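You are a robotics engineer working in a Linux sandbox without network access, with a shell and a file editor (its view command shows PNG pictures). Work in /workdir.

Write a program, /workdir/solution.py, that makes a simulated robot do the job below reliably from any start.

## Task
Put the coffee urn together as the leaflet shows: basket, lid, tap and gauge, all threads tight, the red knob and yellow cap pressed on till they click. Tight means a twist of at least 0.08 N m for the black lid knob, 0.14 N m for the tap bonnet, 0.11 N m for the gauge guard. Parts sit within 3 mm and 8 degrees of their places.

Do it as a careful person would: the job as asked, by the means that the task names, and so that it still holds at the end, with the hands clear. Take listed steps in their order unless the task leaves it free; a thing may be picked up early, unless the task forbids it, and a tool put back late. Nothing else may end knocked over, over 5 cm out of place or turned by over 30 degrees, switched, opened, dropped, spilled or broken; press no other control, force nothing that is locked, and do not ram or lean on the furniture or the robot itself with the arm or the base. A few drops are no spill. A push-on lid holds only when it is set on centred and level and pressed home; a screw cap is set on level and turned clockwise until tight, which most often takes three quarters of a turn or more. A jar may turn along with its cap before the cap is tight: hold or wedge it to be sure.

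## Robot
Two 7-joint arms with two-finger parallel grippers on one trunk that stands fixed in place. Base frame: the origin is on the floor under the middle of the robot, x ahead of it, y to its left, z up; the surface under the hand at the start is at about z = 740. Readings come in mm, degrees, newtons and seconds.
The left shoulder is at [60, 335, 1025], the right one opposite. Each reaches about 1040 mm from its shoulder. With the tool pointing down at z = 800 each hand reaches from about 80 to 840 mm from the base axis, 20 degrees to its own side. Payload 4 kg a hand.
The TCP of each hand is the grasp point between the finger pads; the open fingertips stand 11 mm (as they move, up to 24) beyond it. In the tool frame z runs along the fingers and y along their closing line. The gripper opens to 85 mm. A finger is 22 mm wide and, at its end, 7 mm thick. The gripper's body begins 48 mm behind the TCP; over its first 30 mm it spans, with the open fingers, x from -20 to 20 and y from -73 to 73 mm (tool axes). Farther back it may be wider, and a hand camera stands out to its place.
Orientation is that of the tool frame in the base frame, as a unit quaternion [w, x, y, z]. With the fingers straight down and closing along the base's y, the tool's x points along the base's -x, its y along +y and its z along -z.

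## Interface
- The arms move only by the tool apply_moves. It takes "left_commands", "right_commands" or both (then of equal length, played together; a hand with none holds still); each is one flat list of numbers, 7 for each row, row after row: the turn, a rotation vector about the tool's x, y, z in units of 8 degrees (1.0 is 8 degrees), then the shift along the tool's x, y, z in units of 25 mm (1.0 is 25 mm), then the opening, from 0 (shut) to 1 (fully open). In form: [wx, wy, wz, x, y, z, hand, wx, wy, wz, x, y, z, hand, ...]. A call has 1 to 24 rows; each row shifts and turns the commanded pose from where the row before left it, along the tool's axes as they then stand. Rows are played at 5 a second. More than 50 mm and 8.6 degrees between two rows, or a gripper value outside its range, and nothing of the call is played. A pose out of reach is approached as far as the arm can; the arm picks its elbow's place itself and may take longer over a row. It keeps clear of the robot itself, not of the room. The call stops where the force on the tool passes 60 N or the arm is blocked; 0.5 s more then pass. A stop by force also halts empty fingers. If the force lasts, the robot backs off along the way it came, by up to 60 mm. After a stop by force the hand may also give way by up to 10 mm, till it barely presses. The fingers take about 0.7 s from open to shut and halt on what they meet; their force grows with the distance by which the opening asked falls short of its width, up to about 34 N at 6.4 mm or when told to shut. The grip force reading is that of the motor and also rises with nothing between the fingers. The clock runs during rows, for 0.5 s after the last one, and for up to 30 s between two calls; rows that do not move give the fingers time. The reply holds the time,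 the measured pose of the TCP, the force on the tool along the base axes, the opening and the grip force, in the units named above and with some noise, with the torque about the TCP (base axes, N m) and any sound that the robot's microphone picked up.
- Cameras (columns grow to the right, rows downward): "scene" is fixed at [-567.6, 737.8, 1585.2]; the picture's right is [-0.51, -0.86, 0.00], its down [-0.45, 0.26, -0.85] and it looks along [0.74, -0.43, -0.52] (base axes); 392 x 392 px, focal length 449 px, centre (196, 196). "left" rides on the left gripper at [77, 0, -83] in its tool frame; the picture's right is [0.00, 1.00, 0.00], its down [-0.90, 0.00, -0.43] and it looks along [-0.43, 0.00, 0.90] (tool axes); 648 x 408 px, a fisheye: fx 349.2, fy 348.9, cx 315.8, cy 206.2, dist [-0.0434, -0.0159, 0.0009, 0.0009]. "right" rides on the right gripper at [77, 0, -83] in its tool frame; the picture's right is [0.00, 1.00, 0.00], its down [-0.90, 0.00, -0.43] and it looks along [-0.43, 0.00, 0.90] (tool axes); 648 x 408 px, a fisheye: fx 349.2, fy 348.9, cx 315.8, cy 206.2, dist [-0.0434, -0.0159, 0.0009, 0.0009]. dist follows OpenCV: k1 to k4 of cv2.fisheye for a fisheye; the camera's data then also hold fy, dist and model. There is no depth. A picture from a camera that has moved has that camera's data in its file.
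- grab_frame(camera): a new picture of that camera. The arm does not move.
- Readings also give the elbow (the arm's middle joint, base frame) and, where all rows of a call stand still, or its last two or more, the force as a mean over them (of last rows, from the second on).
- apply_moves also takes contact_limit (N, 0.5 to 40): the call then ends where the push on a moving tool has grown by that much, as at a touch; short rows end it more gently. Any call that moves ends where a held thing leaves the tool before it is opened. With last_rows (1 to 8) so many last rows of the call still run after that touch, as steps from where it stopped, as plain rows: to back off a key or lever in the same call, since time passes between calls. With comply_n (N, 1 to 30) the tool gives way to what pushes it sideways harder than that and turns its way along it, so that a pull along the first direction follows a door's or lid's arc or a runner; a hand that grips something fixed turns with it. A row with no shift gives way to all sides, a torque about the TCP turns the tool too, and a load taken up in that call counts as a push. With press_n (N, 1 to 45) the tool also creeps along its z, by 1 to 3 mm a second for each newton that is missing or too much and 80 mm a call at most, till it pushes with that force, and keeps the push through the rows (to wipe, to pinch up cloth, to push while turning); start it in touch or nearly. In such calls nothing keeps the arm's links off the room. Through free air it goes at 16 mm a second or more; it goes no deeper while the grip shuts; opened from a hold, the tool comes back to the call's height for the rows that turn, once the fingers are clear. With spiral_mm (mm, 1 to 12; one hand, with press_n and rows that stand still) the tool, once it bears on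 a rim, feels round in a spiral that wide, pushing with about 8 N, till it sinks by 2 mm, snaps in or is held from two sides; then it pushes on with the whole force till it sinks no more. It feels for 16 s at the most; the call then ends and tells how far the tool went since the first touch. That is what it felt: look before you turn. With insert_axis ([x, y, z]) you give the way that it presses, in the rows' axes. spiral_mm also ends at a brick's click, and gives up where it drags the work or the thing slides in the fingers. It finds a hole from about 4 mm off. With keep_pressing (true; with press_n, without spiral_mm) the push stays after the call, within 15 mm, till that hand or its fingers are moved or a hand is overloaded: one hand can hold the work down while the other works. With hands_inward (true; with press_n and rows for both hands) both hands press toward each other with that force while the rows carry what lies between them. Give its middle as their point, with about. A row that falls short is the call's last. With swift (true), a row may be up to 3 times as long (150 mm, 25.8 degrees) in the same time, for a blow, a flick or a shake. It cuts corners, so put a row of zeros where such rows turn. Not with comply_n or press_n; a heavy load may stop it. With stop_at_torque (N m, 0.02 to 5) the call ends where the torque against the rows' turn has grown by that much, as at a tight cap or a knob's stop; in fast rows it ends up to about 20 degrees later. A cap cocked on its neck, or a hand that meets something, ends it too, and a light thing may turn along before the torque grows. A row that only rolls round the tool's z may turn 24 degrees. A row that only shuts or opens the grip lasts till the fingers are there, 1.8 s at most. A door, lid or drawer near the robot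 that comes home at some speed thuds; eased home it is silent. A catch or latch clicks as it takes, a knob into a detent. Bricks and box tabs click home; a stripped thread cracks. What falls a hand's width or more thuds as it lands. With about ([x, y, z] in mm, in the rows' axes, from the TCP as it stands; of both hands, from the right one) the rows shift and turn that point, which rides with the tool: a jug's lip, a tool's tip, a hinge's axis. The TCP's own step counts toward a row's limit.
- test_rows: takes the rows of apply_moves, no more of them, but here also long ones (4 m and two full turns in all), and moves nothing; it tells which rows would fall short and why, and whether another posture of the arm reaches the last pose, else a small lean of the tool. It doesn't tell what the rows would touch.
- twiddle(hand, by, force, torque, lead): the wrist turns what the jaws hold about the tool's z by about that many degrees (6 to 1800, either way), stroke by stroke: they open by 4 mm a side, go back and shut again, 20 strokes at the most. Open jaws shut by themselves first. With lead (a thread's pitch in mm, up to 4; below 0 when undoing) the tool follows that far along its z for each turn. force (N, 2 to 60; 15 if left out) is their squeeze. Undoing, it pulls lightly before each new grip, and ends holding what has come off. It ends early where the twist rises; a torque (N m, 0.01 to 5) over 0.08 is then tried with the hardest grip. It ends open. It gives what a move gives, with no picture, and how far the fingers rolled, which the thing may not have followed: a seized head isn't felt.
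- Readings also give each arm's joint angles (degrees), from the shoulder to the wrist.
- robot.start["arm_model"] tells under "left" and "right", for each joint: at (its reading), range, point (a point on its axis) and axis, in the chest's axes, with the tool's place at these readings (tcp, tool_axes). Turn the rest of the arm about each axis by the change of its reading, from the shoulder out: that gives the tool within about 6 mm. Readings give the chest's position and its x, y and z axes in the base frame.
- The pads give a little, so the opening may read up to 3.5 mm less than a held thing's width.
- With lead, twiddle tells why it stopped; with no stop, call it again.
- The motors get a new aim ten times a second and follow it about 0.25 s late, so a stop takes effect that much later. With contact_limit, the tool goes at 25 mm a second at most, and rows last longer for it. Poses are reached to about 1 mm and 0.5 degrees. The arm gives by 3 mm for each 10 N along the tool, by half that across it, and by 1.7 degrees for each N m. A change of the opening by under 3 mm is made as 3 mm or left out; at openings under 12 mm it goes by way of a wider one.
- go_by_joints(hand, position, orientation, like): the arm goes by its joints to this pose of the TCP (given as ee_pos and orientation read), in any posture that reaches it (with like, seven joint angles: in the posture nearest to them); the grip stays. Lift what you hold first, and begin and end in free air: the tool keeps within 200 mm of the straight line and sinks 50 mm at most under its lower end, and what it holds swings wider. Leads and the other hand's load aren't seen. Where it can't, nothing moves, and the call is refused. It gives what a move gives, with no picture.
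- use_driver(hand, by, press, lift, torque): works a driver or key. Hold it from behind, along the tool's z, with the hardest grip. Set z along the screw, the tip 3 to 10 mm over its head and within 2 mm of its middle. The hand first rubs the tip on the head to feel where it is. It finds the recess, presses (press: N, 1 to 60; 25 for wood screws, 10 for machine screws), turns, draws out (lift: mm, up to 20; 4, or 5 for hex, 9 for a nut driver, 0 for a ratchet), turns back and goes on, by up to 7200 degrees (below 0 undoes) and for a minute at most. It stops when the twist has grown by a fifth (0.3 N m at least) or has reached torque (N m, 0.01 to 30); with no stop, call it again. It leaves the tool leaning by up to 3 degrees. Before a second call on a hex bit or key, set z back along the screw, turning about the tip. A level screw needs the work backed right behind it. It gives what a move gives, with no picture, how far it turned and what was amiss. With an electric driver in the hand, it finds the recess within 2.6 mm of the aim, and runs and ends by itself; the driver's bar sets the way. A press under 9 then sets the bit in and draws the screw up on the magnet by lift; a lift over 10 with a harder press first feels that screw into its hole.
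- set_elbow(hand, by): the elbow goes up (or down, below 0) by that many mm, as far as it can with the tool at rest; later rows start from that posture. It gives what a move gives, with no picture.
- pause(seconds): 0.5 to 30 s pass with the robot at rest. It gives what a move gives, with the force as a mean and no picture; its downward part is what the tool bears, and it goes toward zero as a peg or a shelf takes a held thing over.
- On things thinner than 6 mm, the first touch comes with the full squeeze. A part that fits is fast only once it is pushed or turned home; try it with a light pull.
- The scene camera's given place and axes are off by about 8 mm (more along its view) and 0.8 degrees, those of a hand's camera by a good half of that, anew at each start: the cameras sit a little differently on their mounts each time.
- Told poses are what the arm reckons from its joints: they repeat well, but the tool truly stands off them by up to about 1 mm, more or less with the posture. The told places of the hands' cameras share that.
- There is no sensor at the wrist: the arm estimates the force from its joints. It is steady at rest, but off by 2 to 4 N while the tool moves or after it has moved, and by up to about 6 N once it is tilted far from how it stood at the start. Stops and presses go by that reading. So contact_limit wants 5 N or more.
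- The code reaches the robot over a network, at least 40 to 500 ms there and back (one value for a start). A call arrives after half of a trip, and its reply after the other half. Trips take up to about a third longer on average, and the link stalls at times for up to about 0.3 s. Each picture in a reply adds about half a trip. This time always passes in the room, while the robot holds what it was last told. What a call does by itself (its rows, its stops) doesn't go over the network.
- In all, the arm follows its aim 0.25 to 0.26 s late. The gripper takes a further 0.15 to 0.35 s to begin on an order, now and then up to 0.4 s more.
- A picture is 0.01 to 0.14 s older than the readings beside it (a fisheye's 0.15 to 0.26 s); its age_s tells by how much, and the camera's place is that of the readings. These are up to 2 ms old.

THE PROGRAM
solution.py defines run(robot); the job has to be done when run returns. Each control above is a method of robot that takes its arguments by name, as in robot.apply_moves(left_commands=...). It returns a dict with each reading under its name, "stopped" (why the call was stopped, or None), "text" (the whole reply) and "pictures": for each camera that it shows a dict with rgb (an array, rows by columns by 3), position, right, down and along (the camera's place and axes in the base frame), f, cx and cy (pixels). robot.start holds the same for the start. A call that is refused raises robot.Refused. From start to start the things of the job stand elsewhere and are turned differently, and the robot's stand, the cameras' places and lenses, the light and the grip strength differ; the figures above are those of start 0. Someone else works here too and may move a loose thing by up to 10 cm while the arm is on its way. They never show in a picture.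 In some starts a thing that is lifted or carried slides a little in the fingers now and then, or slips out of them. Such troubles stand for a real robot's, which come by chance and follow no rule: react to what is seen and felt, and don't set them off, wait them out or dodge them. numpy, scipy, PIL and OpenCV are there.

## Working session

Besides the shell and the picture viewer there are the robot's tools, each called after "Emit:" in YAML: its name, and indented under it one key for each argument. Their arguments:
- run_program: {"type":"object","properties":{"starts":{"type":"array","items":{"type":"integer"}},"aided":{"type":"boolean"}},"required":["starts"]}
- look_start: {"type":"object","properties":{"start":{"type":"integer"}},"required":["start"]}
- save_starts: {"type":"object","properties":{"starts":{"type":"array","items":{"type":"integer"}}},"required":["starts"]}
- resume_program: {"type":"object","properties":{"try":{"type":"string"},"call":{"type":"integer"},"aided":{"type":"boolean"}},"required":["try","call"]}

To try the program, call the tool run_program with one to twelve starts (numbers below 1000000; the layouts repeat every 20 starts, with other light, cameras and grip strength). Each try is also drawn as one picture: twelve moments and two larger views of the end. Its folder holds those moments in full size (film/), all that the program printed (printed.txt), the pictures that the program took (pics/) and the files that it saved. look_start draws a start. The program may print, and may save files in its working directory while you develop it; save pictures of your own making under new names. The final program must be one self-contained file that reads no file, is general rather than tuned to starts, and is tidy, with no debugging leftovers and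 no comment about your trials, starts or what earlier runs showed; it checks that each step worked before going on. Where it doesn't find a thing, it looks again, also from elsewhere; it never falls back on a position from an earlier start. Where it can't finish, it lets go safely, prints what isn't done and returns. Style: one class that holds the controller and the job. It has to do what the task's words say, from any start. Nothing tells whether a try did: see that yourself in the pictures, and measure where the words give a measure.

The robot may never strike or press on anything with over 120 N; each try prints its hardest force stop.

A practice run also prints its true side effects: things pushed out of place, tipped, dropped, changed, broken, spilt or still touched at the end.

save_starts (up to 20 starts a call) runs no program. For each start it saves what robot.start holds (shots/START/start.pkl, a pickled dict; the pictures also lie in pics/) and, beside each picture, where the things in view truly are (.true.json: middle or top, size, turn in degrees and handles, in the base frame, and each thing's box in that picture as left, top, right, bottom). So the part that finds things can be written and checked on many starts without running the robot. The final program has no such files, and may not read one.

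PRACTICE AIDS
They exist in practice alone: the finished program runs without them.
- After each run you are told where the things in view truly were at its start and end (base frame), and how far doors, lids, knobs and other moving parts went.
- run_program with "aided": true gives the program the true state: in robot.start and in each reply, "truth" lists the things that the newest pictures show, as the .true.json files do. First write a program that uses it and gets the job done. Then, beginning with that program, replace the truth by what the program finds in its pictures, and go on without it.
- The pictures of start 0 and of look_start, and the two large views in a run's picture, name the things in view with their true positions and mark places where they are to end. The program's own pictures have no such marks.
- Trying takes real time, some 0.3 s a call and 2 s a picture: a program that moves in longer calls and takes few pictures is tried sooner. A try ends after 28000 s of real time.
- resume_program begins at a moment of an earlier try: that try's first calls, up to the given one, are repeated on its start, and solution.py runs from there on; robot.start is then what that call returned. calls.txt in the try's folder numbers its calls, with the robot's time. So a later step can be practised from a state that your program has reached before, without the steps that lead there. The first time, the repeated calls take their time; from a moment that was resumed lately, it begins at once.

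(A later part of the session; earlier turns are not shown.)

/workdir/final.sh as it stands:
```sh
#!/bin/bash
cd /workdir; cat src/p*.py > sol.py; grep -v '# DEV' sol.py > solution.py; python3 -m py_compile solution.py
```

Emit:
resume_program:
  try: "047_start209"
  call: 268
  aided: true

```text
start 209: the program ran to its end; ended at 555 s after 78 calls; force stops 0; side effects: none; picture: runs/049_start209/film.png
truly, at the start (base frame, mm): coffee urn body middle [475.0, -41.0, 847.0], turned -77.0 degrees; pump tube middle [617.0, 181.0, 827.0], turned -89.0 degrees; wide basket spring middle [525.0, -241.0, 756.0], turned -90.0 degrees; coffee basket middle [436.0, 203.0, 769.0], turned -89.0 degrees; mesh filter middle [429.0, 347.0, 756.0], turned -89.0 degrees; water spreader middle [615.0, -276.0, 753.0], turned -90.0 degrees; urn lid middle [593.0, 324.0, 766.0], turned -89.0 degrees; seat cup middle [415.0, -241.0, 754.0], turned -90.0 degrees; tap stem middle [415.0, -306.0, 776.0], turned -90.0 degrees; narrow tap spring middle [391.0, -517.0, 750.0], turned -1.0 degrees; gauge seal middle [398.0, -388.0, 749.0], turned -61.0 degrees; gauge tube middle [640.0, -381.0, 807.0], turned -90.0 degrees; black lid knob middle [676.0, -532.0, 754.0], turned -26.0 degrees; tap bonnet middle [490.0, -301.0, 756.0], turned -90.0 degrees; red tap knob middle [485.0, -366.0, 760.0], turned -90.0 degrees; gauge guard middle [615.0, -418.0, 760.0], turned 46.0 degrees
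truly, at the end (base frame, mm): coffee urn body middle [529.0, -47.0, 847.0], turned 61.0 degrees; urn lid middle [498.0, -30.0, 967.0], turned 140.0 degrees; seat cup middle [415.0, -241.0, 754.0], turned -90.0 degrees; tap stem middle [415.0, -306.0, 776.0], turned -90.0 degrees; narrow tap spring middle [391.0, -517.0, 750.0], turned -1.0 degrees; gauge seal middle [398.0, -388.0, 749.0], turned -61.0 degrees; gauge tube middle [640.0, -381.0, 807.0], turned -90.0 degrees; black lid knob middle [676.0, -532.0, 754.0], turned -26.0 degrees; tap bonnet middle [490.0, -301.0, 756.0], turned -90.0 degrees; red tap knob middle [485.0, -366.0, 760.0], turned -90.0 degrees; gauge guard middle [615.0, -418.0, 760.0], turned 46.0 degrees; gauge cap middle [463.0, -523.0, 750.0], turned -26.0 degrees; urn tap tray middle [525.0, -341.0, 755.0], turned -90.0 degrees; urn lid tray middle [525.0, 273.0, 746.0], turned -89.0 degrees
```

```bash
cd /workdir && cp tmp/final_047.py solution.py; grep -v '^$' runs/049_start209/printed.txt | cut -c1-190
```

```text
== urn lid t=451 call 0
   TRUE INHAND urn lid [-1.25 -0.3   4.43] tilt 0 t 451.9
   grip urn lid 0.67 0.67 [0. 0. 0.] -0.0
   aim urn lid urn's rim 0.42 [498.99 -29.54 952.  ] [  0.53   0.1  212.  ]
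   true guide - inhand [428.0, 29.0, 1027.0] tilt 0 z[1006.0, 1049.0]
   lower urn lid [ 0.25 -0.4   4.05] t=456.6 l [498.6 -29.8 997.8] hd -39.8 lean [-0.29 -0.14] F [-0.1  0.9  2. ] Tz 0.06 w 24.0 34.8 stopped in row 6 (left hand): the force on the tool chan
   lower urn lid [-0.04 -0.1   4.05] t=459.0 l [498.3 -29.8 997.8] hd -39.8 lean [ 0.07 -0.15] F [-0.9  0.4  2.6] Tz -0.02 w 24.0 35.0 stopped in row 3 (left hand): the force on the tool cha
   lower urn lid [0.7  0.03 4.25] t=461.5 l [499.4 -29.8 998. ] hd -39.8 lean [0.22 0.28] F [-0.8 -2.6 -0.4] Tz 0.04 w 24.0 35.0 stopped in row 3 (left hand): the force on the tool changed b
   lower urn lid [0.34 0.16 4.05] t=463.9 l [498.6 -29.2 997.8] hd -39.8 lean [-0.33 -0.25] F [-0.5 -2.4  0.4] Tz 0.0 w 24.0 34.5 stopped in row 3 (left hand): the force on the tool changed 
   lower urn lid [ 0.24 -0.18  4.85] t=466.3 l [498.1 -29.5 998.6] hd -39.9 lean [-0.38 -0.72] F [1.1 0.7 0.3] Tz -0.01 w 24.0 35.6 stopped in row 3 (left hand): the force on the tool change
   lower urn lid [-0.41 -1.21  3.65] t=468.6 l [497.9 -31.  997.4] hd -39.9 lean [ 0.18 -0.19] F [-0.3  1.1  2.1] Tz 0.04 w 24.0 35.7 stopped in row 3 (left hand): the force on the tool chan
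   TRUE INHAND urn lid [-0.84 -0.37  3.63] tilt 1 t 471.6
   grip urn lid 0.63 0.63 [0. 0. 0.] -0.0
   aim urn lid urn's rim 0.42 [497.6  -30.07 952.  ] [ -0.86  -0.43 212.  ]
   true guide - inhand [428.0, 29.0, 1028.0] tilt 1 z[1005.0, 1051.0]
   lower urn lid [-0.01 -0.41  3.55] t=476.5 l [498.3 -29.9 997.3] hd -39.9 lean [-0.19 -0.18] F [-0.3  1.5  1.1] Tz 0.14 w 24.0 34.6 stopped in row 6 (left hand): the force on the tool chan
   lower urn lid [0.2  0.23 3.65] t=479.0 l [498.9 -29.6 997.4] hd -39.4 lean [0.22 0.29] F [-0.9  1.   1.5] Tz 0.02 w 24.0 34.8 stopped in row 3 (left hand): the force on the tool changed b
   lower urn lid [ 0.56 -0.39  3.95] t=481.4 l [499.5 -30.1 997.7] hd -40.0 lean [0.09 0.58] F [-3.5  0.7  1.6] Tz 0.05 w 24.0 34.8 stopped in row 3 (left hand): the force on the tool change
   lower urn lid [ 0.61 -0.15  3.85] t=483.7 l [499.1 -29.7 997.6] hd -39.9 lean [-0.11  0.04] F [-4.  -0.6  0.6] Tz -0.05 w 24.0 34.3 stopped in row 3 (left hand): the force on the tool cha
   lower urn lid [0.19 0.01 3.55] t=486.1 l [498.3 -29.2 997.3] hd -39.9 lean [-0.52 -0.42] F [ 1.2 -0.6  1.3] Tz 0.12 w 24.0 34.5 stopped in row 3 (left hand): the force on the tool changed
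   lower urn lid [-0.7  -0.19  4.05] t=488.5 l [497.4 -29.7 997.8] hd -40.0 lean [-0.16 -0.43] F [3.1 0.4 2.3] Tz -0.01 w 24.0 34.9 stopped in row 3 (left hand): the force on the tool change
   lower urn lid [-0.84 -0.8   3.45] t=491.0 l [497.5 -30.5 997.2] hd -39.3 lean [ 0.07 -0.15] F [1.1 1.4 1.8] Tz -0.04 w 24.0 34.4 stopped in row 3 (left hand): the force on the tool change
   lower urn lid [ 0.38 -1.44  3.45] t=493.2 l [498.9 -31.2 997.2] hd -39.8 lean [0.15 0.07] F [-2.   2.7  1.6] Tz 0.11 w 24.0 34.8 stopped in row 3 (left hand): the force on the tool change
   TRUE INHAND urn lid [-0.53  0.4   3.25] tilt 19 t 498.6
   grip urn lid 0.45 0.66 [-2.02  0.   -0.07] -3.9999999999426574
   TRUE INHAND urn lid [-1.49  0.19  3.24] tilt 19 t 502.0
   grip urn lid 0.44 0.69 [-2.02  0.   -0.07] -3.9999999999426574
   TRUE INHAND urn lid [-1.18 -0.17  3.32] tilt 19 t 504.2
   grip urn lid 0.49 0.67 [-2.02  0.   -0.07] -3.9999999999426574
   set down 28.0 [593.3 323.3 745. ] [0. 0. 1.] -91.25680311273099 [ 0. -0.  0.]
urn lid: the urn lid does not go into its place; trying again
   aim urn lid urn's rim 0.84 [498.4  -29.67 952.  ] [ -0.06  -0.03 212.  ]
   confirm [0.57, 0.57]
   found 0.54 [590.77 325.28 766.5 ] [0. 0. 1.] true [592.0, 325.0, 766.0] tilt 0 z[745.0, 788.0]
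   grips [0, 0, 0, 0, 0, 2] [0. 0. 0.]
   hover urn lid [592.42 324.63 745.  ] 0.5478586611700189 [ 1.65 -0.65  0.  ] 0.0 0.0
   down [ 0.08  0.47 -0.25] t=537.1 l [592.5 325.1 792.5] hd 0.2 lean [-0.11 -0.23] F [-0.8  3.   2.2] Tz -0.04 w 39.9 0.0  
   shut t=539.5 l [592.6 325.1 792.7] hd 0.1 lean [-0.11 -0.23] F [0.2 2.1 2.3] Tz 0.01 w 24.0 34.4  
   lifted t=540.7 l [593.1 325.3 816.8] hd 0.2 lean [-0.11 -0.23] F [ 0.1  0.2 -3.5] Tz -0.1 w 24.0 34.4  
   held [-0.27  0.   47.5 ] 24.0
   grip urn lid 0.42 0.39 [ 1.    0.   -0.01] 1.9999999999426923
   aim urn lid urn's rim 0.42 [497.   -29.31 952.  ] [ -1.41   0.36 212.  ]
   true guide - inhand [428.0, 29.0, 1031.0] tilt 0 z[1009.0, 1053.0]
   lower urn lid [-0.19 -0.57  0.6 ] t=550.5 l [498.4 -30.2 994.1] hd -39.6 lean [-0.25 -0.03] F [-0.4  1.7  4.7] Tz 0.01 w 24.0 34.6  
   seat urn lid 0.45 0.42 [ -0.74  -0.28 206.  ] True
   SEATED urn lid [498.0, -30.0, 967.0] tilt 0 z[946.0, 989.0] want 946
END
```

```bash
cd /workdir && ./final.sh && awk 'length>120' solution.py | wc -l; cp solution.py tmp/final_050.py; rm -rf tmp/src_050; cp -r src tmp/src_050; diff tmp/final_047.py solution.py | grep -c '^[<>]'
```

```text
0
64
```

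Emit:
run_program:
  starts: [212,213,214,215,216,217,218,219,226,228,234,238]

```text
start 212: the program ran to its end; ended at 1311 s after 772 calls; force stops 0; side effects: none; picture: runs/050_start212/film.png
truly, at the start (base frame, mm): coffee urn body middle [433.0, 5.0, 847.0], turned -99.0 degrees; pump tube middle [594.0, 244.0, 827.0], turned -92.0 degrees; wide basket spring middle [475.0, -191.0, 756.0], turned -90.0 degrees; coffee basket middle [415.0, 276.0, 769.0], turned -92.0 degrees; mesh filter middle [416.0, 420.0, 756.0], turned -92.0 degrees; water spreader middle [565.0, -226.0, 753.0], turned -90.0 degrees; urn lid middle [586.0, 376.0, 766.0], turned 86.0 degrees; seat cup middle [365.0, -191.0, 754.0], turned -90.0 degrees; tap stem middle [365.0, -256.0, 776.0], turned -90.0 degrees; narrow tap spring middle [321.0, -333.0, 755.0], turned -149.0 degrees; gauge seal middle [450.0, -473.0, 744.0], turned -21.0 degrees; gauge tube middle [590.0, -331.0, 807.0], turned -90.0 degrees; black lid knob middle [515.0, -346.0, 759.0], turned -10.0 degrees; tap bonnet middle [440.0, -251.0, 756.0], turned -90.0 degrees; red tap knob middle [435.0, -316.0, 760.0], turned -90.0 degrees; gauge guard middle [537.0, -386.0, 758.0], turned 30.0 degrees
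truly, at the end (base frame, mm): coffee urn body middle [525.0, -19.0, 847.0], turned 58.0 degrees; urn lid middle [493.0, 1.0, 967.0], turned 35.0 degrees; seat cup middle [610.0, -71.0, 821.0], turned -142.0 degrees; tap stem middle [609.0, -71.0, 849.0], turned -137.0 degrees; narrow tap spring middle [609.0, -71.0, 843.0], turned 125.0 degrees; gauge seal middle [519.0, -114.0, 816.0], turned -143.0 degrees; gauge tube middle [518.0, -115.0, 883.0], turned 178.0 degrees; black lid knob middle [493.0, 1.0, 991.0], turned 59.0 degrees; tap bonnet middle [610.0, -71.0, 847.0], turned -150.0 degrees; red tap knob middle [609.0, -71.0, 883.0], turned -131.0 degrees; gauge guard middle [519.0, -115.0, 887.0], turned 92.0 degrees; gauge cap middle [519.0, -115.0, 956.0], turned 153.0 degrees; urn lid tray middle [508.0, 340.0, 746.0], turned -92.0 degrees; urn tap tray middle [475.0, -292.0, 755.0], turned -90.0 degrees
coffee basket: the left arm was stopped on its way (stopped in row 5 (left hand): the held thing left the tool; the commanded pose is now the measured one); trying again
The urn is put together.

start 213: the program ran to its end; ended at 1751 s after 895 calls; force stops 0; side effects: none; picture: runs/050_start213/film.png
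truly, at the start (base frame, mm): coffee urn body middle [498.0, -39.0, 847.0], turned -3.0 degrees; pump tube middle [554.0, 188.0, 827.0], turned -92.0 degrees; wide basket spring middle [475.0, -241.0, 756.0], turned -90.0 degrees; coffee basket middle [375.0, 219.0, 769.0], turned -92.0 degrees; mesh filter middle [368.0, 355.0, 756.0], turned 85.0 degrees; water spreader middle [565.0, -276.0, 753.0], turned -90.0 degrees; urn lid middle [537.0, 331.0, 766.0], turned -92.0 degrees; seat cup middle [365.0, -241.0, 754.0], turned -90.0 degrees; tap stem middle [365.0, -306.0, 776.0], turned -90.0 degrees; narrow tap spring middle [340.0, -432.0, 755.0], turned -76.0 degrees; gauge seal middle [348.0, -527.0, 744.0], turned -53.0 degrees; gauge tube middle [590.0, -381.0, 807.0], turned -90.0 degrees; black lid knob middle [518.0, -517.0, 754.0], turned 12.0 degrees; tap bonnet middle [440.0, -301.0, 756.0], turned -90.0 degrees; red tap knob middle [435.0, -366.0, 760.0], turned -90.0 degrees; gauge guard middle [512.0, -391.0, 758.0], turned -106.0 degrees
truly, at the end (base frame, mm): coffee urn body middle [526.0, -23.0, 847.0], turned 63.0 degrees; urn lid middle [494.0, -8.0, 967.0], turned -130.0 degrees; tap stem middle [615.0, -69.0, 849.0], turned -118.0 degrees; gauge seal middle [528.0, -119.0, 821.0], turned -116.0 degrees; gauge tube middle [505.0, -104.0, 884.0], turned 124.0 degrees; black lid knob middle [494.0, -8.0, 991.0], turned 109.0 degrees; tap bonnet middle [615.0, -69.0, 847.0], turned -147.0 degrees; red tap knob middle [615.0, -69.0, 883.0], turned -117.0 degrees; gauge guard middle [679.0, -430.0, 805.0], turned -76.0 degrees; gauge cap middle [370.0, -387.0, 754.0], turned -30.0 degrees; urn tap tray middle [475.0, -341.0, 755.0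], turned -90.0 degrees; urn lid tray middle [467.0, 284.0, 746.0], turned -92.0 degrees
mesh filter: the mesh filter is no longer where it was seen; trying again
mesh filter: the left arm was stopped on its way (stopped in row 8 (left hand): the held thing left the tool; the commanded pose is now the measured one); trying again
gauge tube: the gauge tube does not go into its place; trying again
gauge guard: the right arm was stopped on its way (stopped in row 4 (right hand): the held thing left the tool; the commanded pose is now the measured one); trying again
gauge guard: the gauge tube is not where it was; trying again
gauge guard: the gauge tube is not where it was; trying again
gauge guard: the gauge tube is not where it was; trying again
gauge guard: the gauge tube is not where it was; trying again
gauge guard: the gauge tube is not where it was; trying again
gauge guard: the gauge tube is not where it was; trying again
gauge guard: the gauge tube is not where it was; trying again
gauge guard: the gauge tube is not where it was; trying again
gauge guard: the gauge tube is not where it was; trying again
gauge guard: the gauge tube is not where it was; trying again
gauge guard: the gauge tube is not where it was; trying again
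Stopped: the gauge guard could not be fitted. Not fitted: gauge guard, gauge cap.

start 214: the program ran to its end; ended at 1322 s after 698 calls; force stops 0; side effects: none; picture: runs/050_start214/film.png
truly, at the start (base frame, mm): coffee urn body middle [497.0, 1.0, 847.0], turned 170.0 degrees; pump tube middle [561.0, 212.0, 827.0], turned -100.0 degrees; wide basket spring middle [475.0, -191.0, 756.0], turned -90.0 degrees; coffee basket middle [389.0, 269.0, 769.0], turned -100.0 degrees; mesh filter middle [409.0, 412.0, 756.0], turned -100.0 degrees; water spreader middle [565.0, -226.0, 753.0], turned -90.0 degrees; urn lid middle [565.0, 357.0, 766.0], turned -100.0 degrees; seat cup middle [365.0, -191.0, 754.0], turned -90.0 degrees; tap stem middle [365.0, -256.0, 776.0], turned -90.0 degrees; narrow tap spring middle [456.0, -492.0, 750.0], turned 150.0 degrees; gauge seal middle [301.0, -404.0, 744.0], turned -3.0 degrees; gauge tube middle [590.0, -331.0, 807.0], turned -90.0 degrees; black lid knob middle [617.0, -463.0, 754.0], turned -65.0 degrees; tap bonnet middle [440.0, -251.0, 756.0], turned -90.0 degrees; red tap knob middle [435.0, -316.0, 760.0], turned -90.0 degrees; gauge guard middle [546.0, -470.0, 805.0], turned -2.0 degrees
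truly, at the end (base frame, mm): coffee urn body middle [528.0, -55.0, 847.0], turned 59.0 degrees; urn lid middle [497.0, -37.0, 967.0], turned -137.0 degrees; seat cup middle [614.0, -106.0, 821.0], turned -105.0 degrees; tap stem middle [613.0, -106.0, 849.0], turned -133.0 degrees; narrow tap spring middle [614.0, -106.0, 843.0], turned 150.0 degrees; gauge seal middle [523.0, -151.0, 816.0], turned -136.0 degrees; gauge tube middle [524.0, -150.0, 883.0], turned -168.0 degrees; black lid knob middle [497.0, -37.0, 991.0], turned -83.0 degrees; tap bonnet middle [614.0, -106.0, 847.0], turned -146.0 degrees; red tap knob middle [613.0, -106.0, 883.0], turned -121.0 degrees; gauge guard middle [523.0, -151.0, 887.0], turned -79.0 degrees; gauge cap middle [523.0, -151.0, 956.0], turned -142.0 degrees; urn lid tray middle [489.0, 320.0, 746.0], turned -100.0 degrees; urn tap tray middle [475.0, -291.0, 755.0], turned -90.0 degrees
black lid knob: the black lid knob is no longer where it was seen; trying again
The urn is put together.

start 215: the program ran to its end; ended at 1503 s after 762 calls; force stops 0; side effects: none; picture: runs/050_start215/film.png
truly, at the start (base frame, mm): coffee urn body middle [639.0, 9.0, 847.0], turned -179.0 degrees; pump tube middle [713.0, 210.0, 827.0], turned -95.0 degrees; wide basket spring middle [625.0, -191.0, 756.0], turned -90.0 degrees; coffee basket middle [536.0, 252.0, 769.0], turned -95.0 degrees; mesh filter middle [545.0, 395.0, 756.0], turned -95.0 degrees; water spreader middle [715.0, -226.0, 753.0], turned -90.0 degrees; urn lid middle [705.0, 354.0, 766.0], turned -95.0 degrees; seat cup middle [515.0, -191.0, 754.0], turned -90.0 degrees; tap stem middle [515.0, -256.0, 776.0], turned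 -90.0 degrees; narrow tap spring middle [557.0, -459.0, 746.0], turned -179.0 degrees; gauge seal middle [622.0, -494.0, 744.0], turned 73.0 degrees; gauge tube middle [740.0, -331.0, 807.0], turned -90.0 degrees; black lid knob middle [673.0, -346.0, 759.0], turned 23.0 degrees; tap bonnet middle [590.0, -251.0, 756.0], turned -90.0 degrees; red tap knob middle [585.0, -316.0, 760.0], turned -90.0 degrees; gauge guard middle [770.0, -406.0, 810.0], turned -157.0 degrees
truly, at the end (base frame, mm): coffee urn body middle [523.0, -63.0, 847.0], turned 61.0 degrees; urn lid middle [492.0, -45.0, 967.0], turned -141.0 degrees; seat cup middle [610.0, -111.0, 821.0], turned -52.0 degrees; tap stem middle [611.0, -111.0, 849.0], turned -119.0 degrees; narrow tap spring middle [611.0, -111.0, 843.0], turned 156.0 degrees; gauge seal middle [521.0, -159.0, 816.0], turned -11.0 degrees; gauge tube middle [521.0, -158.0, 883.0], turned -165.0 degrees; black lid knob middle [492.0, -45.0, 991.0], turned -5.0 degrees; tap bonnet middle [610.0, -111.0, 847.0], turned -160.0 degrees; red tap knob middle [611.0, -111.0, 883.0], turned -119.0 degrees; gauge guard middle [521.0, -159.0, 887.0], turned -159.0 degrees; gauge cap middle [521.0, -159.0, 956.0], turned 115.0 degrees; urn lid tray middle [632.0, 311.0, 746.0], turned -95.0 degrees; urn tap tray middle [625.0, -291.0, 755.0], turned -90.0 degrees
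water spreader: the water spreader is no longer where it was seen; trying again
The urn is put together.

start 216: the program ran to its end; ended at 1278 s after 688 calls; force stops 0; side effects: none; picture: runs/050_start216/film.png
truly, at the start (base frame, mm): coffee urn body middle [692.0, 4.0, 847.0], turned 94.0 degrees; pump tube middle [732.0, 224.0, 827.0], turned -91.0 degrees; wide basket spring middle [625.0, -191.0, 756.0], turned -90.0 degrees; coffee basket middle [552.0, 252.0, 769.0], turned -91.0 degrees; mesh filter middle [550.0, 396.0, 756.0], turned -91.0 degrees; water spreader middle [715.0, -226.0, 753.0], turned -90.0 degrees; urn lid middle [713.0, 367.0, 766.0], turned -91.0 degrees; seat cup middle [515.0, -191.0, 754.0], turned -90.0 degrees; tap stem middle [515.0, -256.0, 776.0], turned -90.0 degrees; narrow tap spring middle [472.0, -397.0, 755.0], turned -109.0 degrees; gauge seal middle [521.0, -421.0, 749.0], turned -102.0 degrees; gauge tube middle [740.0, -331.0, 807.0], turned -90.0 degrees; black lid knob middle [687.0, -354.0, 759.0], turned -139.0 degrees; tap bonnet middle [590.0, -251.0, 756.0], turned -90.0 degrees; red tap knob middle [585.0, -316.0, 760.0], turned -90.0 degrees; gauge guard middle [740.0, -391.0, 810.0], turned -90.0 degrees
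truly, at the end (base frame, mm): coffee urn body middle [526.0, -18.0, 847.0], turned 61.0 degrees; urn lid middle [495.0, -1.0, 967.0], turned -134.0 degrees; seat cup middle [612.0, -67.0, 821.0], turned -137.0 degrees; tap stem middle [612.0, -67.0, 849.0], turned -119.0 degrees; narrow tap spring middle [612.0, -67.0, 843.0], turned -53.0 degrees; gauge seal middle [523.0, -114.0, 816.0], turned -157.0 degrees; gauge tube middle [523.0, -113.0, 883.0], turned -110.0 degrees; black lid knob middle [495.0, -1.0, 991.0], turned 157.0 degrees; tap bonnet middle [613.0, -67.0, 847.0], turned -148.0 degrees; red tap knob middle [612.0, -67.0, 883.0], turned -118.0 degrees; gauge guard middle [523.0, -114.0, 887.0], turned -159.0 degrees; gauge cap middle [523.0, -114.0, 956.0], turned 48.0 degrees; urn tap tray middle [625.0, -291.0, 755.0], turned -90.0 degrees; urn lid tray middle [644.0, 319.0, 746.0], turned -91.0 degrees
The urn is put together.

start 217: the program ran to its end; ended at 1303 s after 675 calls; force stops 0; side effects: none; picture: runs/050_start217/film.png
truly, at the start (base frame, mm): coffee urn body middle [547.0, -28.0, 847.0], turned -97.0 degrees; pump tube middle [606.0, 186.0, 827.0], turned -90.0 degrees; wide basket spring middle [525.0, -241.0, 756.0], turned -90.0 degrees; coffee basket middle [426.0, 211.0, 769.0], turned -90.0 degrees; mesh filter middle [421.0, 355.0, 756.0], turned -90.0 degrees; water spreader middle [615.0, -276.0, 753.0], turned -90.0 degrees; urn lid middle [584.0, 329.0, 766.0], turned -90.0 degrees; seat cup middle [415.0, -241.0, 754.0], turned -90.0 degrees; tap stem middle [415.0, -306.0, 776.0], turned -90.0 degrees; narrow tap spring middle [435.0, -528.0, 750.0], turned 124.0 degrees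; gauge seal middle [370.0, -517.0, 744.0], turned -124.0 degrees; gauge tube middle [640.0, -381.0, 807.0], turned -90.0 degrees; black lid knob middle [578.0, -525.0, 754.0], turned 52.0 degrees; tap bonnet middle [490.0, -301.0, 756.0], turned -90.0 degrees; red tap knob middle [485.0, -366.0, 760.0], turned -90.0 degrees; gauge guard middle [592.0, -451.0, 758.0], turned -18.0 degrees
truly, at the end (base frame, mm): coffee urn body middle [528.0, -51.0, 847.0], turned 59.0 degrees; urn lid middle [498.0, -33.0, 967.0], turned -128.0 degrees; tap stem middle [614.0, -102.0, 849.0], turned -121.0 degrees; gauge seal middle [523.0, -147.0, 816.0], turned -149.0 degrees; gauge tube middle [640.0, -381.0, 807.0], turned -90.0 degrees; black lid knob middle [498.0, -33.0, 991.0], turned 94.0 degrees; tap bonnet middle [614.0, -102.0, 847.0], turned -150.0 degrees; red tap knob middle [614.0, -102.0, 884.0], turned -121.0 degrees; gauge guard middle [592.0, -454.0, 757.0], turned -99.0 degrees; gauge cap middle [383.0, -460.0, 754.0], turned -165.0 degrees; urn tap tray middle [525.0, -341.0, 755.0], turned -90.0 degrees; urn lid tray middle [516.0, 279.0, 746.0], turned -90.0 degrees
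gauge seal: the gauge seal is not seen in its place; trying again
Stopped: the gauge seal is not to be found. Not fitted: gauge seal, gauge tube, gauge guard, gauge cap.

start 218: the program ran to its end; ended at 1487 s after 677 calls; force stops 0; side effects: none; picture: runs/050_start218/film.png
truly, at the start (base frame, mm): coffee urn body middle [587.0, 25.0, 847.0], turned -179.0 degrees; pump tube middle [634.0, 238.0, 827.0], turned -84.0 degrees; wide basket spring middle [539.0, -187.0, 756.0], turned -90.0 degrees; coffee basket middle [453.0, 245.0, 769.0], turned -84.0 degrees; mesh filter middle [434.0, 388.0, 756.0], turned -84.0 degrees; water spreader middle [629.0, -222.0, 753.0], turned -90.0 degrees; urn lid middle [598.0, 378.0, 766.0], turned -84.0 degrees; seat cup middle [429.0, -188.0, 754.0], turned -90.0 degrees; tap stem middle [429.0, -253.0, 776.0], turned -90.0 degrees; narrow tap spring middle [484.0, -349.0, 755.0], turned -31.0 degrees; gauge seal middle [509.0, -490.0, 744.0], turned -97.0 degrees; gauge tube middle [655.0, -327.0, 807.0], turned -90.0 degrees; black lid knob middle [609.0, -382.0, 759.0], turned -18.0 degrees; tap bonnet middle [504.0, -248.0, 756.0], turned -90.0 degrees; red tap knob middle [500.0, -313.0, 760.0], turned -90.0 degrees; gauge guard middle [612.0, -475.0, 753.0], turned 15.0 degrees
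truly, at the end (base frame, mm): coffee urn body middle [527.0, -32.0, 847.0], turned 58.0 degrees; urn lid middle [496.0, -14.0, 967.0], turned -145.0 degrees; seat cup middle [612.0, -84.0, 821.0], turned -75.0 degrees; tap stem middle [612.0, -84.0, 849.0], turned -119.0 degrees; narrow tap spring middle [612.0, -84.0, 843.0], turned -121.0 degrees; gauge seal middle [520.0, -127.0, 816.0], turned 179.0 degrees; gauge tube middle [521.0, -128.0, 883.0], turned -172.0 degrees; black lid knob middle [496.0, -14.0, 991.0], turned -3.0 degrees; tap bonnet middle [612.0, -84.0, 847.0], turned -150.0 degrees; red tap knob middle [612.0, -84.0, 883.0], turned -121.0 degrees; gauge guard middle [521.0, -127.0, 887.0], turned 97.0 degrees; gauge cap middle [521.0, -127.0, 956.0], turned 85.0 degrees; urn lid tray middle [536.0, 322.0, 746.0], turned -84.0 degrees; urn tap tray middle [540.0, -288.0, 755.0], turned -90.0 degrees
The urn is put together.

start 219: the program ran to its end; ended at 1302 s after 702 calls; force stops 0; side effects: none; picture: runs/050_start219/film.png
truly, at the start (base frame, mm): coffee urn body middle [490.0, 17.0, 847.0], turned -81.0 degrees; pump tube middle [640.0, 239.0, 827.0], turned -86.0 degrees; wide basket spring middle [525.0, -191.0, 756.0], turned -90.0 degrees; coffee basket middle [459.0, 251.0, 769.0], turned -86.0 degrees; mesh filter middle [443.0, 395.0, 756.0], turned -86.0 degrees; water spreader middle [615.0, -226.0, 753.0], turned -90.0 degrees; urn lid middle [608.0, 380.0, 766.0], turned -86.0 degrees; seat cup middle [415.0, -191.0, 754.0], turned -90.0 degrees; tap stem middle [415.0, -256.0, 776.0], turned -90.0 degrees; narrow tap spring middle [480.0, -364.0, 755.0], turned -137.0 degrees;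 gauge seal middle [394.0, -470.0, 744.0], turned 48.0 degrees; gauge tube middle [640.0, -331.0, 807.0], turned -90.0 degrees; black lid knob middle [663.0, -415.0, 759.0], turned 170.0 degrees; tap bonnet middle [490.0, -251.0, 756.0], turned -90.0 degrees; red tap knob middle [485.0, -316.0, 760.0], turned -90.0 degrees; gauge guard middle [563.0, -478.0, 753.0], turned 157.0 degrees
truly, at the end (base frame, mm): coffee urn body middle [528.0, 2.0, 847.0], turned 60.0 degrees; urn lid middle [497.0, 19.0, 967.0], turned -121.0 degrees; seat cup middle [614.0, -49.0, 821.0], turned -139.0 degrees; tap stem middle [614.0, -49.0, 849.0], turned -119.0 degrees; narrow tap spring middle [614.0, -49.0, 843.0], turned -97.0 degrees; gauge seal middle [524.0, -94.0, 816.0], turned -34.0 degrees; gauge tube middle [524.0, -95.0, 883.0], turned -169.0 degrees; black lid knob middle [497.0, 19.0, 991.0], turned -136.0 degrees; tap bonnet middle [614.0, -49.0, 847.0], turned -149.0 degrees; red tap knob middle [614.0, -49.0, 883.0], turned -119.0 degrees; gauge guard middle [524.0, -94.0, 887.0], turned 135.0 degrees; gauge cap middle [524.0, -94.0, 956.0], turned -37.0 degrees; urn lid tray middle [543.0, 326.0, 746.0], turned -86.0 degrees; urn tap tray middle [525.0, -291.0, 755.0], turned -90.0 degrees
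The urn is put together.

start 226: the program ran to its end; ended at 1462 s after 827 calls; force stops 0; side effects: none; picture: runs/050_start226/film.png
truly, at the start (base frame, mm): coffee urn body middle [455.0, -24.0, 847.0], turned -90.0 degrees; pump tube middle [541.0, 173.0, 827.0], turned -97.0 degrees; wide basket spring middle [425.0, -241.0, 756.0], turned -90.0 degrees; coffee basket middle [365.0, 221.0, 769.0], turned -97.0 degrees; mesh filter middle [379.0, 364.0, 756.0], turned -97.0 degrees; water spreader middle [515.0, -276.0, 753.0], turned -90.0 degrees; urn lid middle [537.0, 318.0, 766.0], turned -97.0 degrees; seat cup middle [315.0, -241.0, 754.0], turned -90.0 degrees; tap stem middle [315.0, -306.0, 776.0], turned -90.0 degrees; narrow tap spring middle [237.0, -474.0, 746.0], turned -89.0 degrees; gauge seal middle [402.0, -517.0, 744.0], turned 31.0 degrees; gauge tube middle [540.0, -381.0, 807.0], turned -90.0 degrees; black lid knob middle [498.0, -416.0, 759.0], turned -17.0 degrees; tap bonnet middle [390.0, -301.0, 756.0], turned -90.0 degrees; red tap knob middle [385.0, -366.0, 760.0], turned -90.0 degrees; gauge guard middle [520.0, -535.0, 753.0], turned -148.0 degrees
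truly, at the end (base frame, mm): coffee urn body middle [529.0, -40.0, 847.0], turned 60.0 degrees; urn lid middle [498.0, -21.0, 967.0], turned -146.0 degrees; seat cup middle [615.0, -90.0, 821.0], turned -125.0 degrees; tap stem middle [615.0, -90.0, 849.0], turned 139.0 degrees; narrow tap spring middle [614.0, -90.0, 843.0], turned -98.0 degrees; gauge seal middle [525.0, -136.0, 816.0], turned -93.0 degrees; gauge tube middle [524.0, -136.0, 883.0], turned -166.0 degrees; black lid knob middle [498.0, -21.0, 991.0], turned 10.0 degrees; tap bonnet middle [615.0, -90.0, 847.0], turned -127.0 degrees; red tap knob middle [615.0, -90.0, 883.0], turned -120.0 degrees; gauge guard middle [525.0, -136.0, 887.0], turned 125.0 degrees; gauge cap middle [525.0, -136.0, 956.0], turned -124.0 degrees; urn tap tray middle [425.0, -341.0, 755.0], turned -90.0 degrees; urn lid tray middle [463.0, 277.0, 746.0], turned -97.0 degrees
seat cup: the seat cup is not between the fingers; trying again
gauge seal: the gauge seal stuck in its socket's mouth; trying again
The urn is put together.

start 228: the program ran to its end; ended at 1343 s after 713 calls; force stops 0; side effects: none; picture: runs/050_start228/film.png
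truly, at the start (base frame, mm): coffee urn body middle [497.0, -51.0, 847.0], turned -87.0 degrees; pump tube middle [625.0, 183.0, 827.0], turned -92.0 degrees; wide basket spring middle [525.0, -241.0, 756.0], turned -90.0 degrees; coffee basket middle [447.0, 216.0, 769.0], turned -92.0 degrees; mesh filter middle [448.0, 360.0, 756.0], turned -92.0 degrees; water spreader middle [615.0, -276.0, 753.0], turned -90.0 degrees; urn lid middle [609.0, 327.0, 766.0], turned -92.0 degrees; seat cup middle [415.0, -241.0, 754.0], turned -90.0 degrees; tap stem middle [415.0, -306.0, 776.0], turned -90.0 degrees; narrow tap spring middle [458.0, -541.0, 750.0], turned 39.0 degrees; gauge seal middle [516.0, -450.0, 749.0], turned -23.0 degrees; gauge tube middle [640.0, -381.0, 807.0], turned -90.0 degrees; black lid knob middle [559.0, -393.0, 759.0], turned -172.0 degrees; tap bonnet middle [490.0, -301.0, 756.0], turned -90.0 degrees; red tap knob middle [485.0, -366.0, 760.0], turned -90.0 degrees; gauge guard middle [632.0, -533.0, 753.0], turned -3.0 degrees
truly, at the end (base frame, mm): coffee urn body middle [528.0, -60.0, 847.0], turned 60.0 degrees; urn lid middle [498.0, -42.0, 967.0], turned -141.0 degrees; seat cup middle [614.0, -109.0, 821.0], turned -102.0 degrees; tap stem middle [614.0, -109.0, 849.0], turned -119.0 degrees; narrow tap spring middle [614.0, -109.0, 843.0], turned 8.0 degrees; gauge seal middle [524.0, -156.0, 816.0], turned -99.0 degrees; gauge tube middle [524.0, -155.0, 883.0], turned 166.0 degrees; black lid knob middle [498.0, -42.0, 991.0], turned -99.0 degrees; tap bonnet middle [614.0, -109.0, 847.0], turned -150.0 degrees; red tap knob middle [614.0, -109.0, 883.0], turned -119.0 degrees; gauge guard middle [525.0, -156.0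, 887.0], turned 86.0 degrees; gauge cap middle [525.0, -156.0, 956.0], turned -73.0 degrees; urn tap tray middle [525.0, -341.0, 755.0], turned -90.0 degrees; urn lid tray middle [539.0, 280.0, 746.0], turned -92.0 degrees
The urn is put together.

start 234: the program ran to its end; ended at 1404 s after 666 calls; force stops 0; side effects: none; picture: runs/050_start234/film.png
truly, at the start (base frame, mm): coffee urn body middle [497.0, 1.0, 847.0], turned 170.0 degrees; pump tube middle [561.0, 212.0, 827.0], turned -100.0 degrees; wide basket spring middle [475.0, -191.0, 756.0], turned -90.0 degrees; coffee basket middle [389.0, 269.0, 769.0], turned -100.0 degrees; mesh filter middle [409.0, 411.0, 756.0], turned -100.0 degrees; water spreader middle [565.0, -226.0, 753.0], turned -90.0 degrees; urn lid middle [565.0, 357.0, 766.0], turned -100.0 degrees; seat cup middle [365.0, -191.0, 754.0], turned -90.0 degrees; tap stem middle [365.0, -256.0, 776.0], turned -90.0 degrees; narrow tap spring middle [456.0, -492.0, 750.0], turned 150.0 degrees; gauge seal middle [301.0, -404.0, 744.0], turned -3.0 degrees; gauge tube middle [590.0, -331.0, 807.0], turned -90.0 degrees; black lid knob middle [617.0, -463.0, 754.0], turned -65.0 degrees; tap bonnet middle [440.0, -251.0, 756.0], turned -90.0 degrees; red tap knob middle [435.0, -316.0, 760.0], turned -90.0 degrees; gauge guard middle [546.0, -470.0, 805.0], turned -2.0 degrees
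truly, at the end (base frame, mm): coffee urn body middle [526.0, -52.0, 847.0], turned 61.0 degrees; urn lid middle [495.0, -34.0, 967.0], turned -150.0 degrees; seat cup middle [612.0, -101.0, 821.0], turned -106.0 degrees; tap stem middle [612.0, -101.0, 849.0], turned -134.0 degrees; narrow tap spring middle [613.0, -100.0, 843.0], turned 151.0 degrees; gauge seal middle [523.0, -148.0, 816.0], turned -98.0 degrees; gauge tube middle [523.0, -148.0, 883.0], turned -168.0 degrees; black lid knob middle [495.0, -34.0, 991.0], turned 21.0 degrees; tap bonnet middle [613.0, -101.0, 847.0], turned -146.0 degrees; red tap knob middle [612.0, -101.0, 883.0], turned -119.0 degrees; gauge guard middle [523.0, -148.0, 887.0], turned -77.0 degrees; gauge cap middle [523.0, -148.0, 956.0], turned 8.0 degrees; urn lid tray middle [489.0, 320.0, 746.0], turned -100.0 degrees; urn tap tray middle [475.0, -290.0, 755.0], turned -90.0 degrees
The urn is put together.

start 238: the program ran to its end; ended at 1248 s after 697 calls; force stops 0; side effects: none; picture: runs/050_start238/film.png
truly, at the start (base frame, mm): coffee urn body middle [587.0, 25.0, 847.0], turned -179.0 degrees; pump tube middle [634.0, 238.0, 827.0], turned -84.0 degrees; wide basket spring middle [539.0, -187.0, 756.0], turned -90.0 degrees; coffee basket middle [453.0, 245.0, 769.0], turned -84.0 degrees; mesh filter middle [434.0, 388.0, 756.0], turned -84.0 degrees; water spreader middle [629.0, -222.0, 753.0], turned -90.0 degrees; urn lid middle [598.0, 378.0, 766.0], turned -84.0 degrees; seat cup middle [429.0, -188.0, 754.0], turned -90.0 degrees; tap stem middle [429.0, -253.0, 776.0], turned -90.0 degrees; narrow tap spring middle [484.0, -349.0, 755.0], turned -31.0 degrees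; gauge seal middle [509.0, -490.0, 744.0], turned -97.0 degrees; gauge tube middle [655.0, -327.0, 807.0], turned -90.0 degrees; black lid knob middle [609.0, -382.0, 759.0], turned -18.0 degrees; tap bonnet middle [504.0, -248.0, 756.0], turned -90.0 degrees; red tap knob middle [500.0, -313.0, 760.0], turned -90.0 degrees; gauge guard middle [612.0, -475.0, 753.0], turned 15.0 degrees
truly, at the end (base frame, mm): coffee urn body middle [525.0, -25.0, 847.0], turned 59.0 degrees; urn lid middle [495.0, -7.0, 967.0], turned -147.0 degrees; seat cup middle [611.0, -77.0, 821.0], turned -144.0 degrees; tap stem middle [611.0, -77.0, 849.0], turned -120.0 degrees; narrow tap spring middle [611.0, -76.0, 843.0], turned -122.0 degrees; gauge seal middle [521.0, -121.0, 816.0], turned 175.0 degrees; gauge tube middle [520.0, -121.0, 883.0], turned -168.0 degrees; black lid knob middle [495.0, -7.0, 991.0], turned -4.0 degrees; tap bonnet middle [611.0, -76.0, 847.0], turned -151.0 degrees; red tap knob middle [611.0, -77.0, 883.0], turned -121.0 degrees; gauge guard middle [520.0, -121.0, 887.0], turned 139.0 degrees; gauge cap middle [520.0, -121.0, 956.0], turned 84.0 degrees; urn lid tray middle [536.0, 322.0, 746.0], turned -84.0 degrees; urn tap tray middle [539.0, -288.0, 755.0], turned -90.0 degrees
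The urn is put together.
```

```bash
cd /workdir; cmp solution.py tmp/final_050.py; for s in 213 217; do ls runs/050_start$s/pics | grep png | tail -n 110 | tr '\n' ' ' | sed 's/_right.png//g'; echo; echo; done; cat mont.py
```

```text
334 342 384 387 389 391 399 409 411 413 415 423 433 436 438 440 447 455 457 459 461 468 539 543 545 547 554 563 566 569 571 578 596 598 601 603 610 626 647 658 660 662 669 686 695 698 700 702 717 719 721 723 725 733 740 744 746 753 756 763_left.png 765_left.png 768_left.png 772 774 782_left.png 786_left.png 789_left.png 792 794 803_left.png 805_left.png 807_left.png 811 813 822_left.png 825_left.png 829_left.png 832 834 843_left.png 845_left.png 847_left.png 852 854 862_left.png 864_left.png 866_left.png 870 872 881_left.png 883_left.png 886_left.png 890 892 900_left.png 903_left.png 905_left.png 908 910 918_left.png 920_left.png 922_left.png 926 928 936_left.png 938_left.png 941_left.png 944 946 950 

193 196 203 212 218_left.png 220_left.png 222_left.png 229_left.png 237_left.png 240_left.png 242_left.png 245_left.png 253_left.png 261_left.png 265 267 270 279 286 291_left.png 294_left.png 297_left.png 299_left.png 308_left.png 315_left.png 319 321 323 332 374 377 379 382 391 399 401 403 407 415 422 425 427 429 438 445 448 450 452 460 534 537 539 541 549 578 581 583 585 592 604 607 617_left.png 620_left.png 622_left.png 627 629 632 634 636 638 641 643 645 647 651 653 655 657 659 661 663 665 667 669 672 674 676 678 682 684 686 688 690 692 694 697 699 701 703 705 707 709 712 714 716 718 721 723 725 727 

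import sys
from PIL import Image, ImageDraw
# mont.py out cols scale [crop=x0,y0,x1,y1] [rot] files
out,cols,sc=sys.argv[1],int(sys.argv[2]),float(sys.argv[3]); fs=sys.argv[4:]; crop=None; rot=False
while fs[0].startswith('crop=') or fs[0]=='rot':
    if fs[0]=='rot': rot=True
    else: crop=tuple(map(int,fs[0][5:].split(',')))
    fs=fs[1:]
ims=[]
for f in fs:
    im=Image.open(f).convert('RGB')
    if crop: im=im.crop(crop)
    if rot: im=im.rotate(180)
    im=im.resize((int(im.width*sc),int(im.height*sc)),Image.LANCZOS)
    ImageDraw.Draw(im).text((2,2),'/'.join(f.split('/')[-3:]).replace('pics/',''),fill=(255,0,255)); ims.append(im)
w=max(i.width for i in ims);h=max(i.height for i in ims)
W=Image.new('RGB',(w*cols,h*((len(ims)+cols-1)//cols)))
for i,im in enumerate(ims): W.paste(im,((i%cols)*w,(i//cols)*h))
W.save(out)
```

View /workdir/runs/050_start213/film.png

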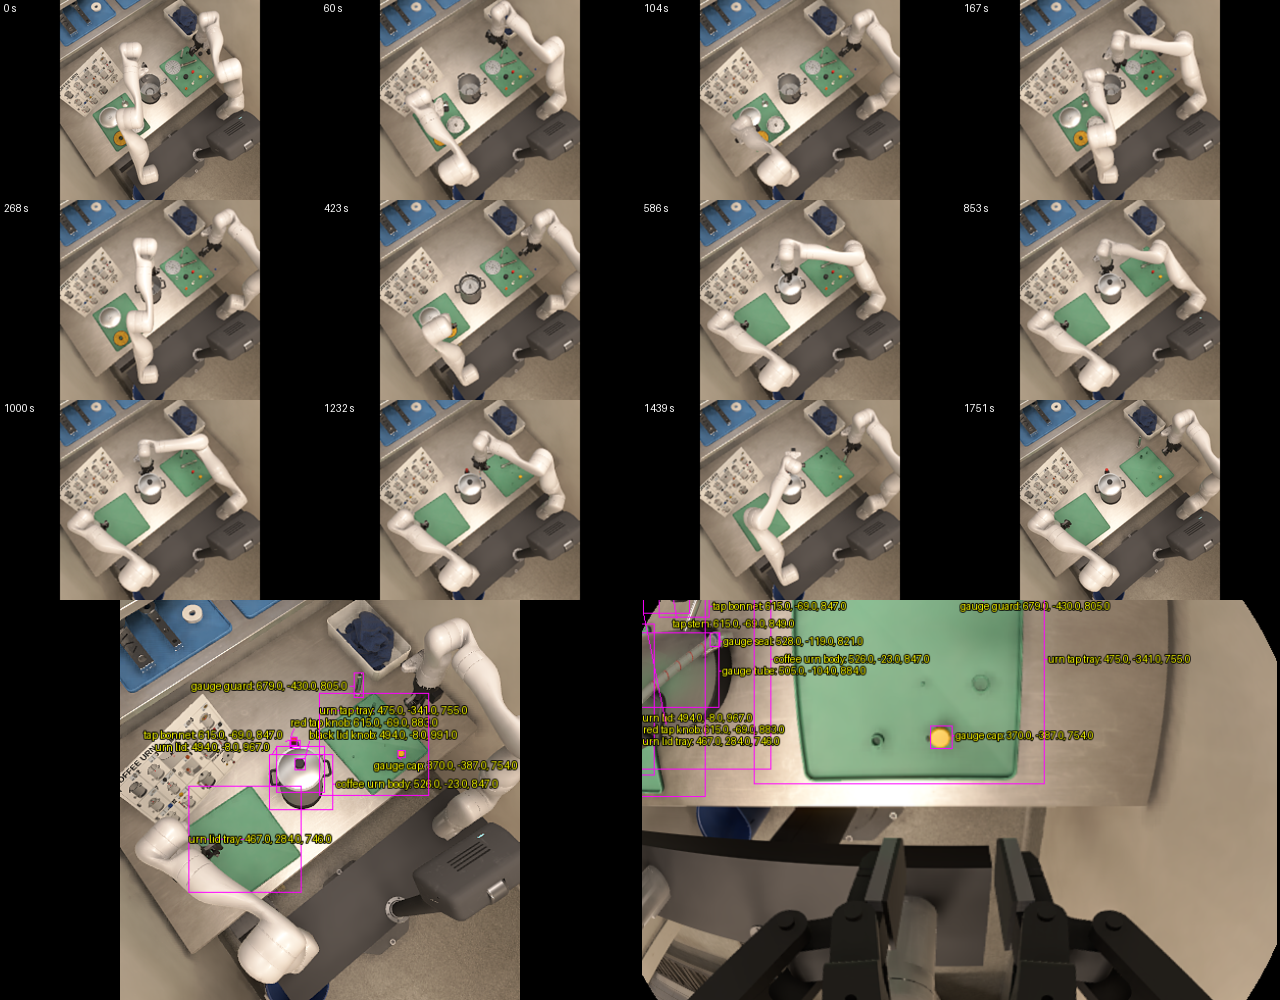

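```bash
cd /workdir && P=runs/050_start213/pics; python3 mont.py tmp/m1.png 3 0.8 $(for n in 569 571 578 596 598 603 610 626 669 686 695 753; do echo $P/${n}_right.png; done); P=runs/050_start217/pics;  python3 mont.py tmp/m2.png 3 0.8 $(for n in 578 583 585 592 604 607 627 629 632; do echo $P/${n}_right.png; done)
```

```text
(no output)
```

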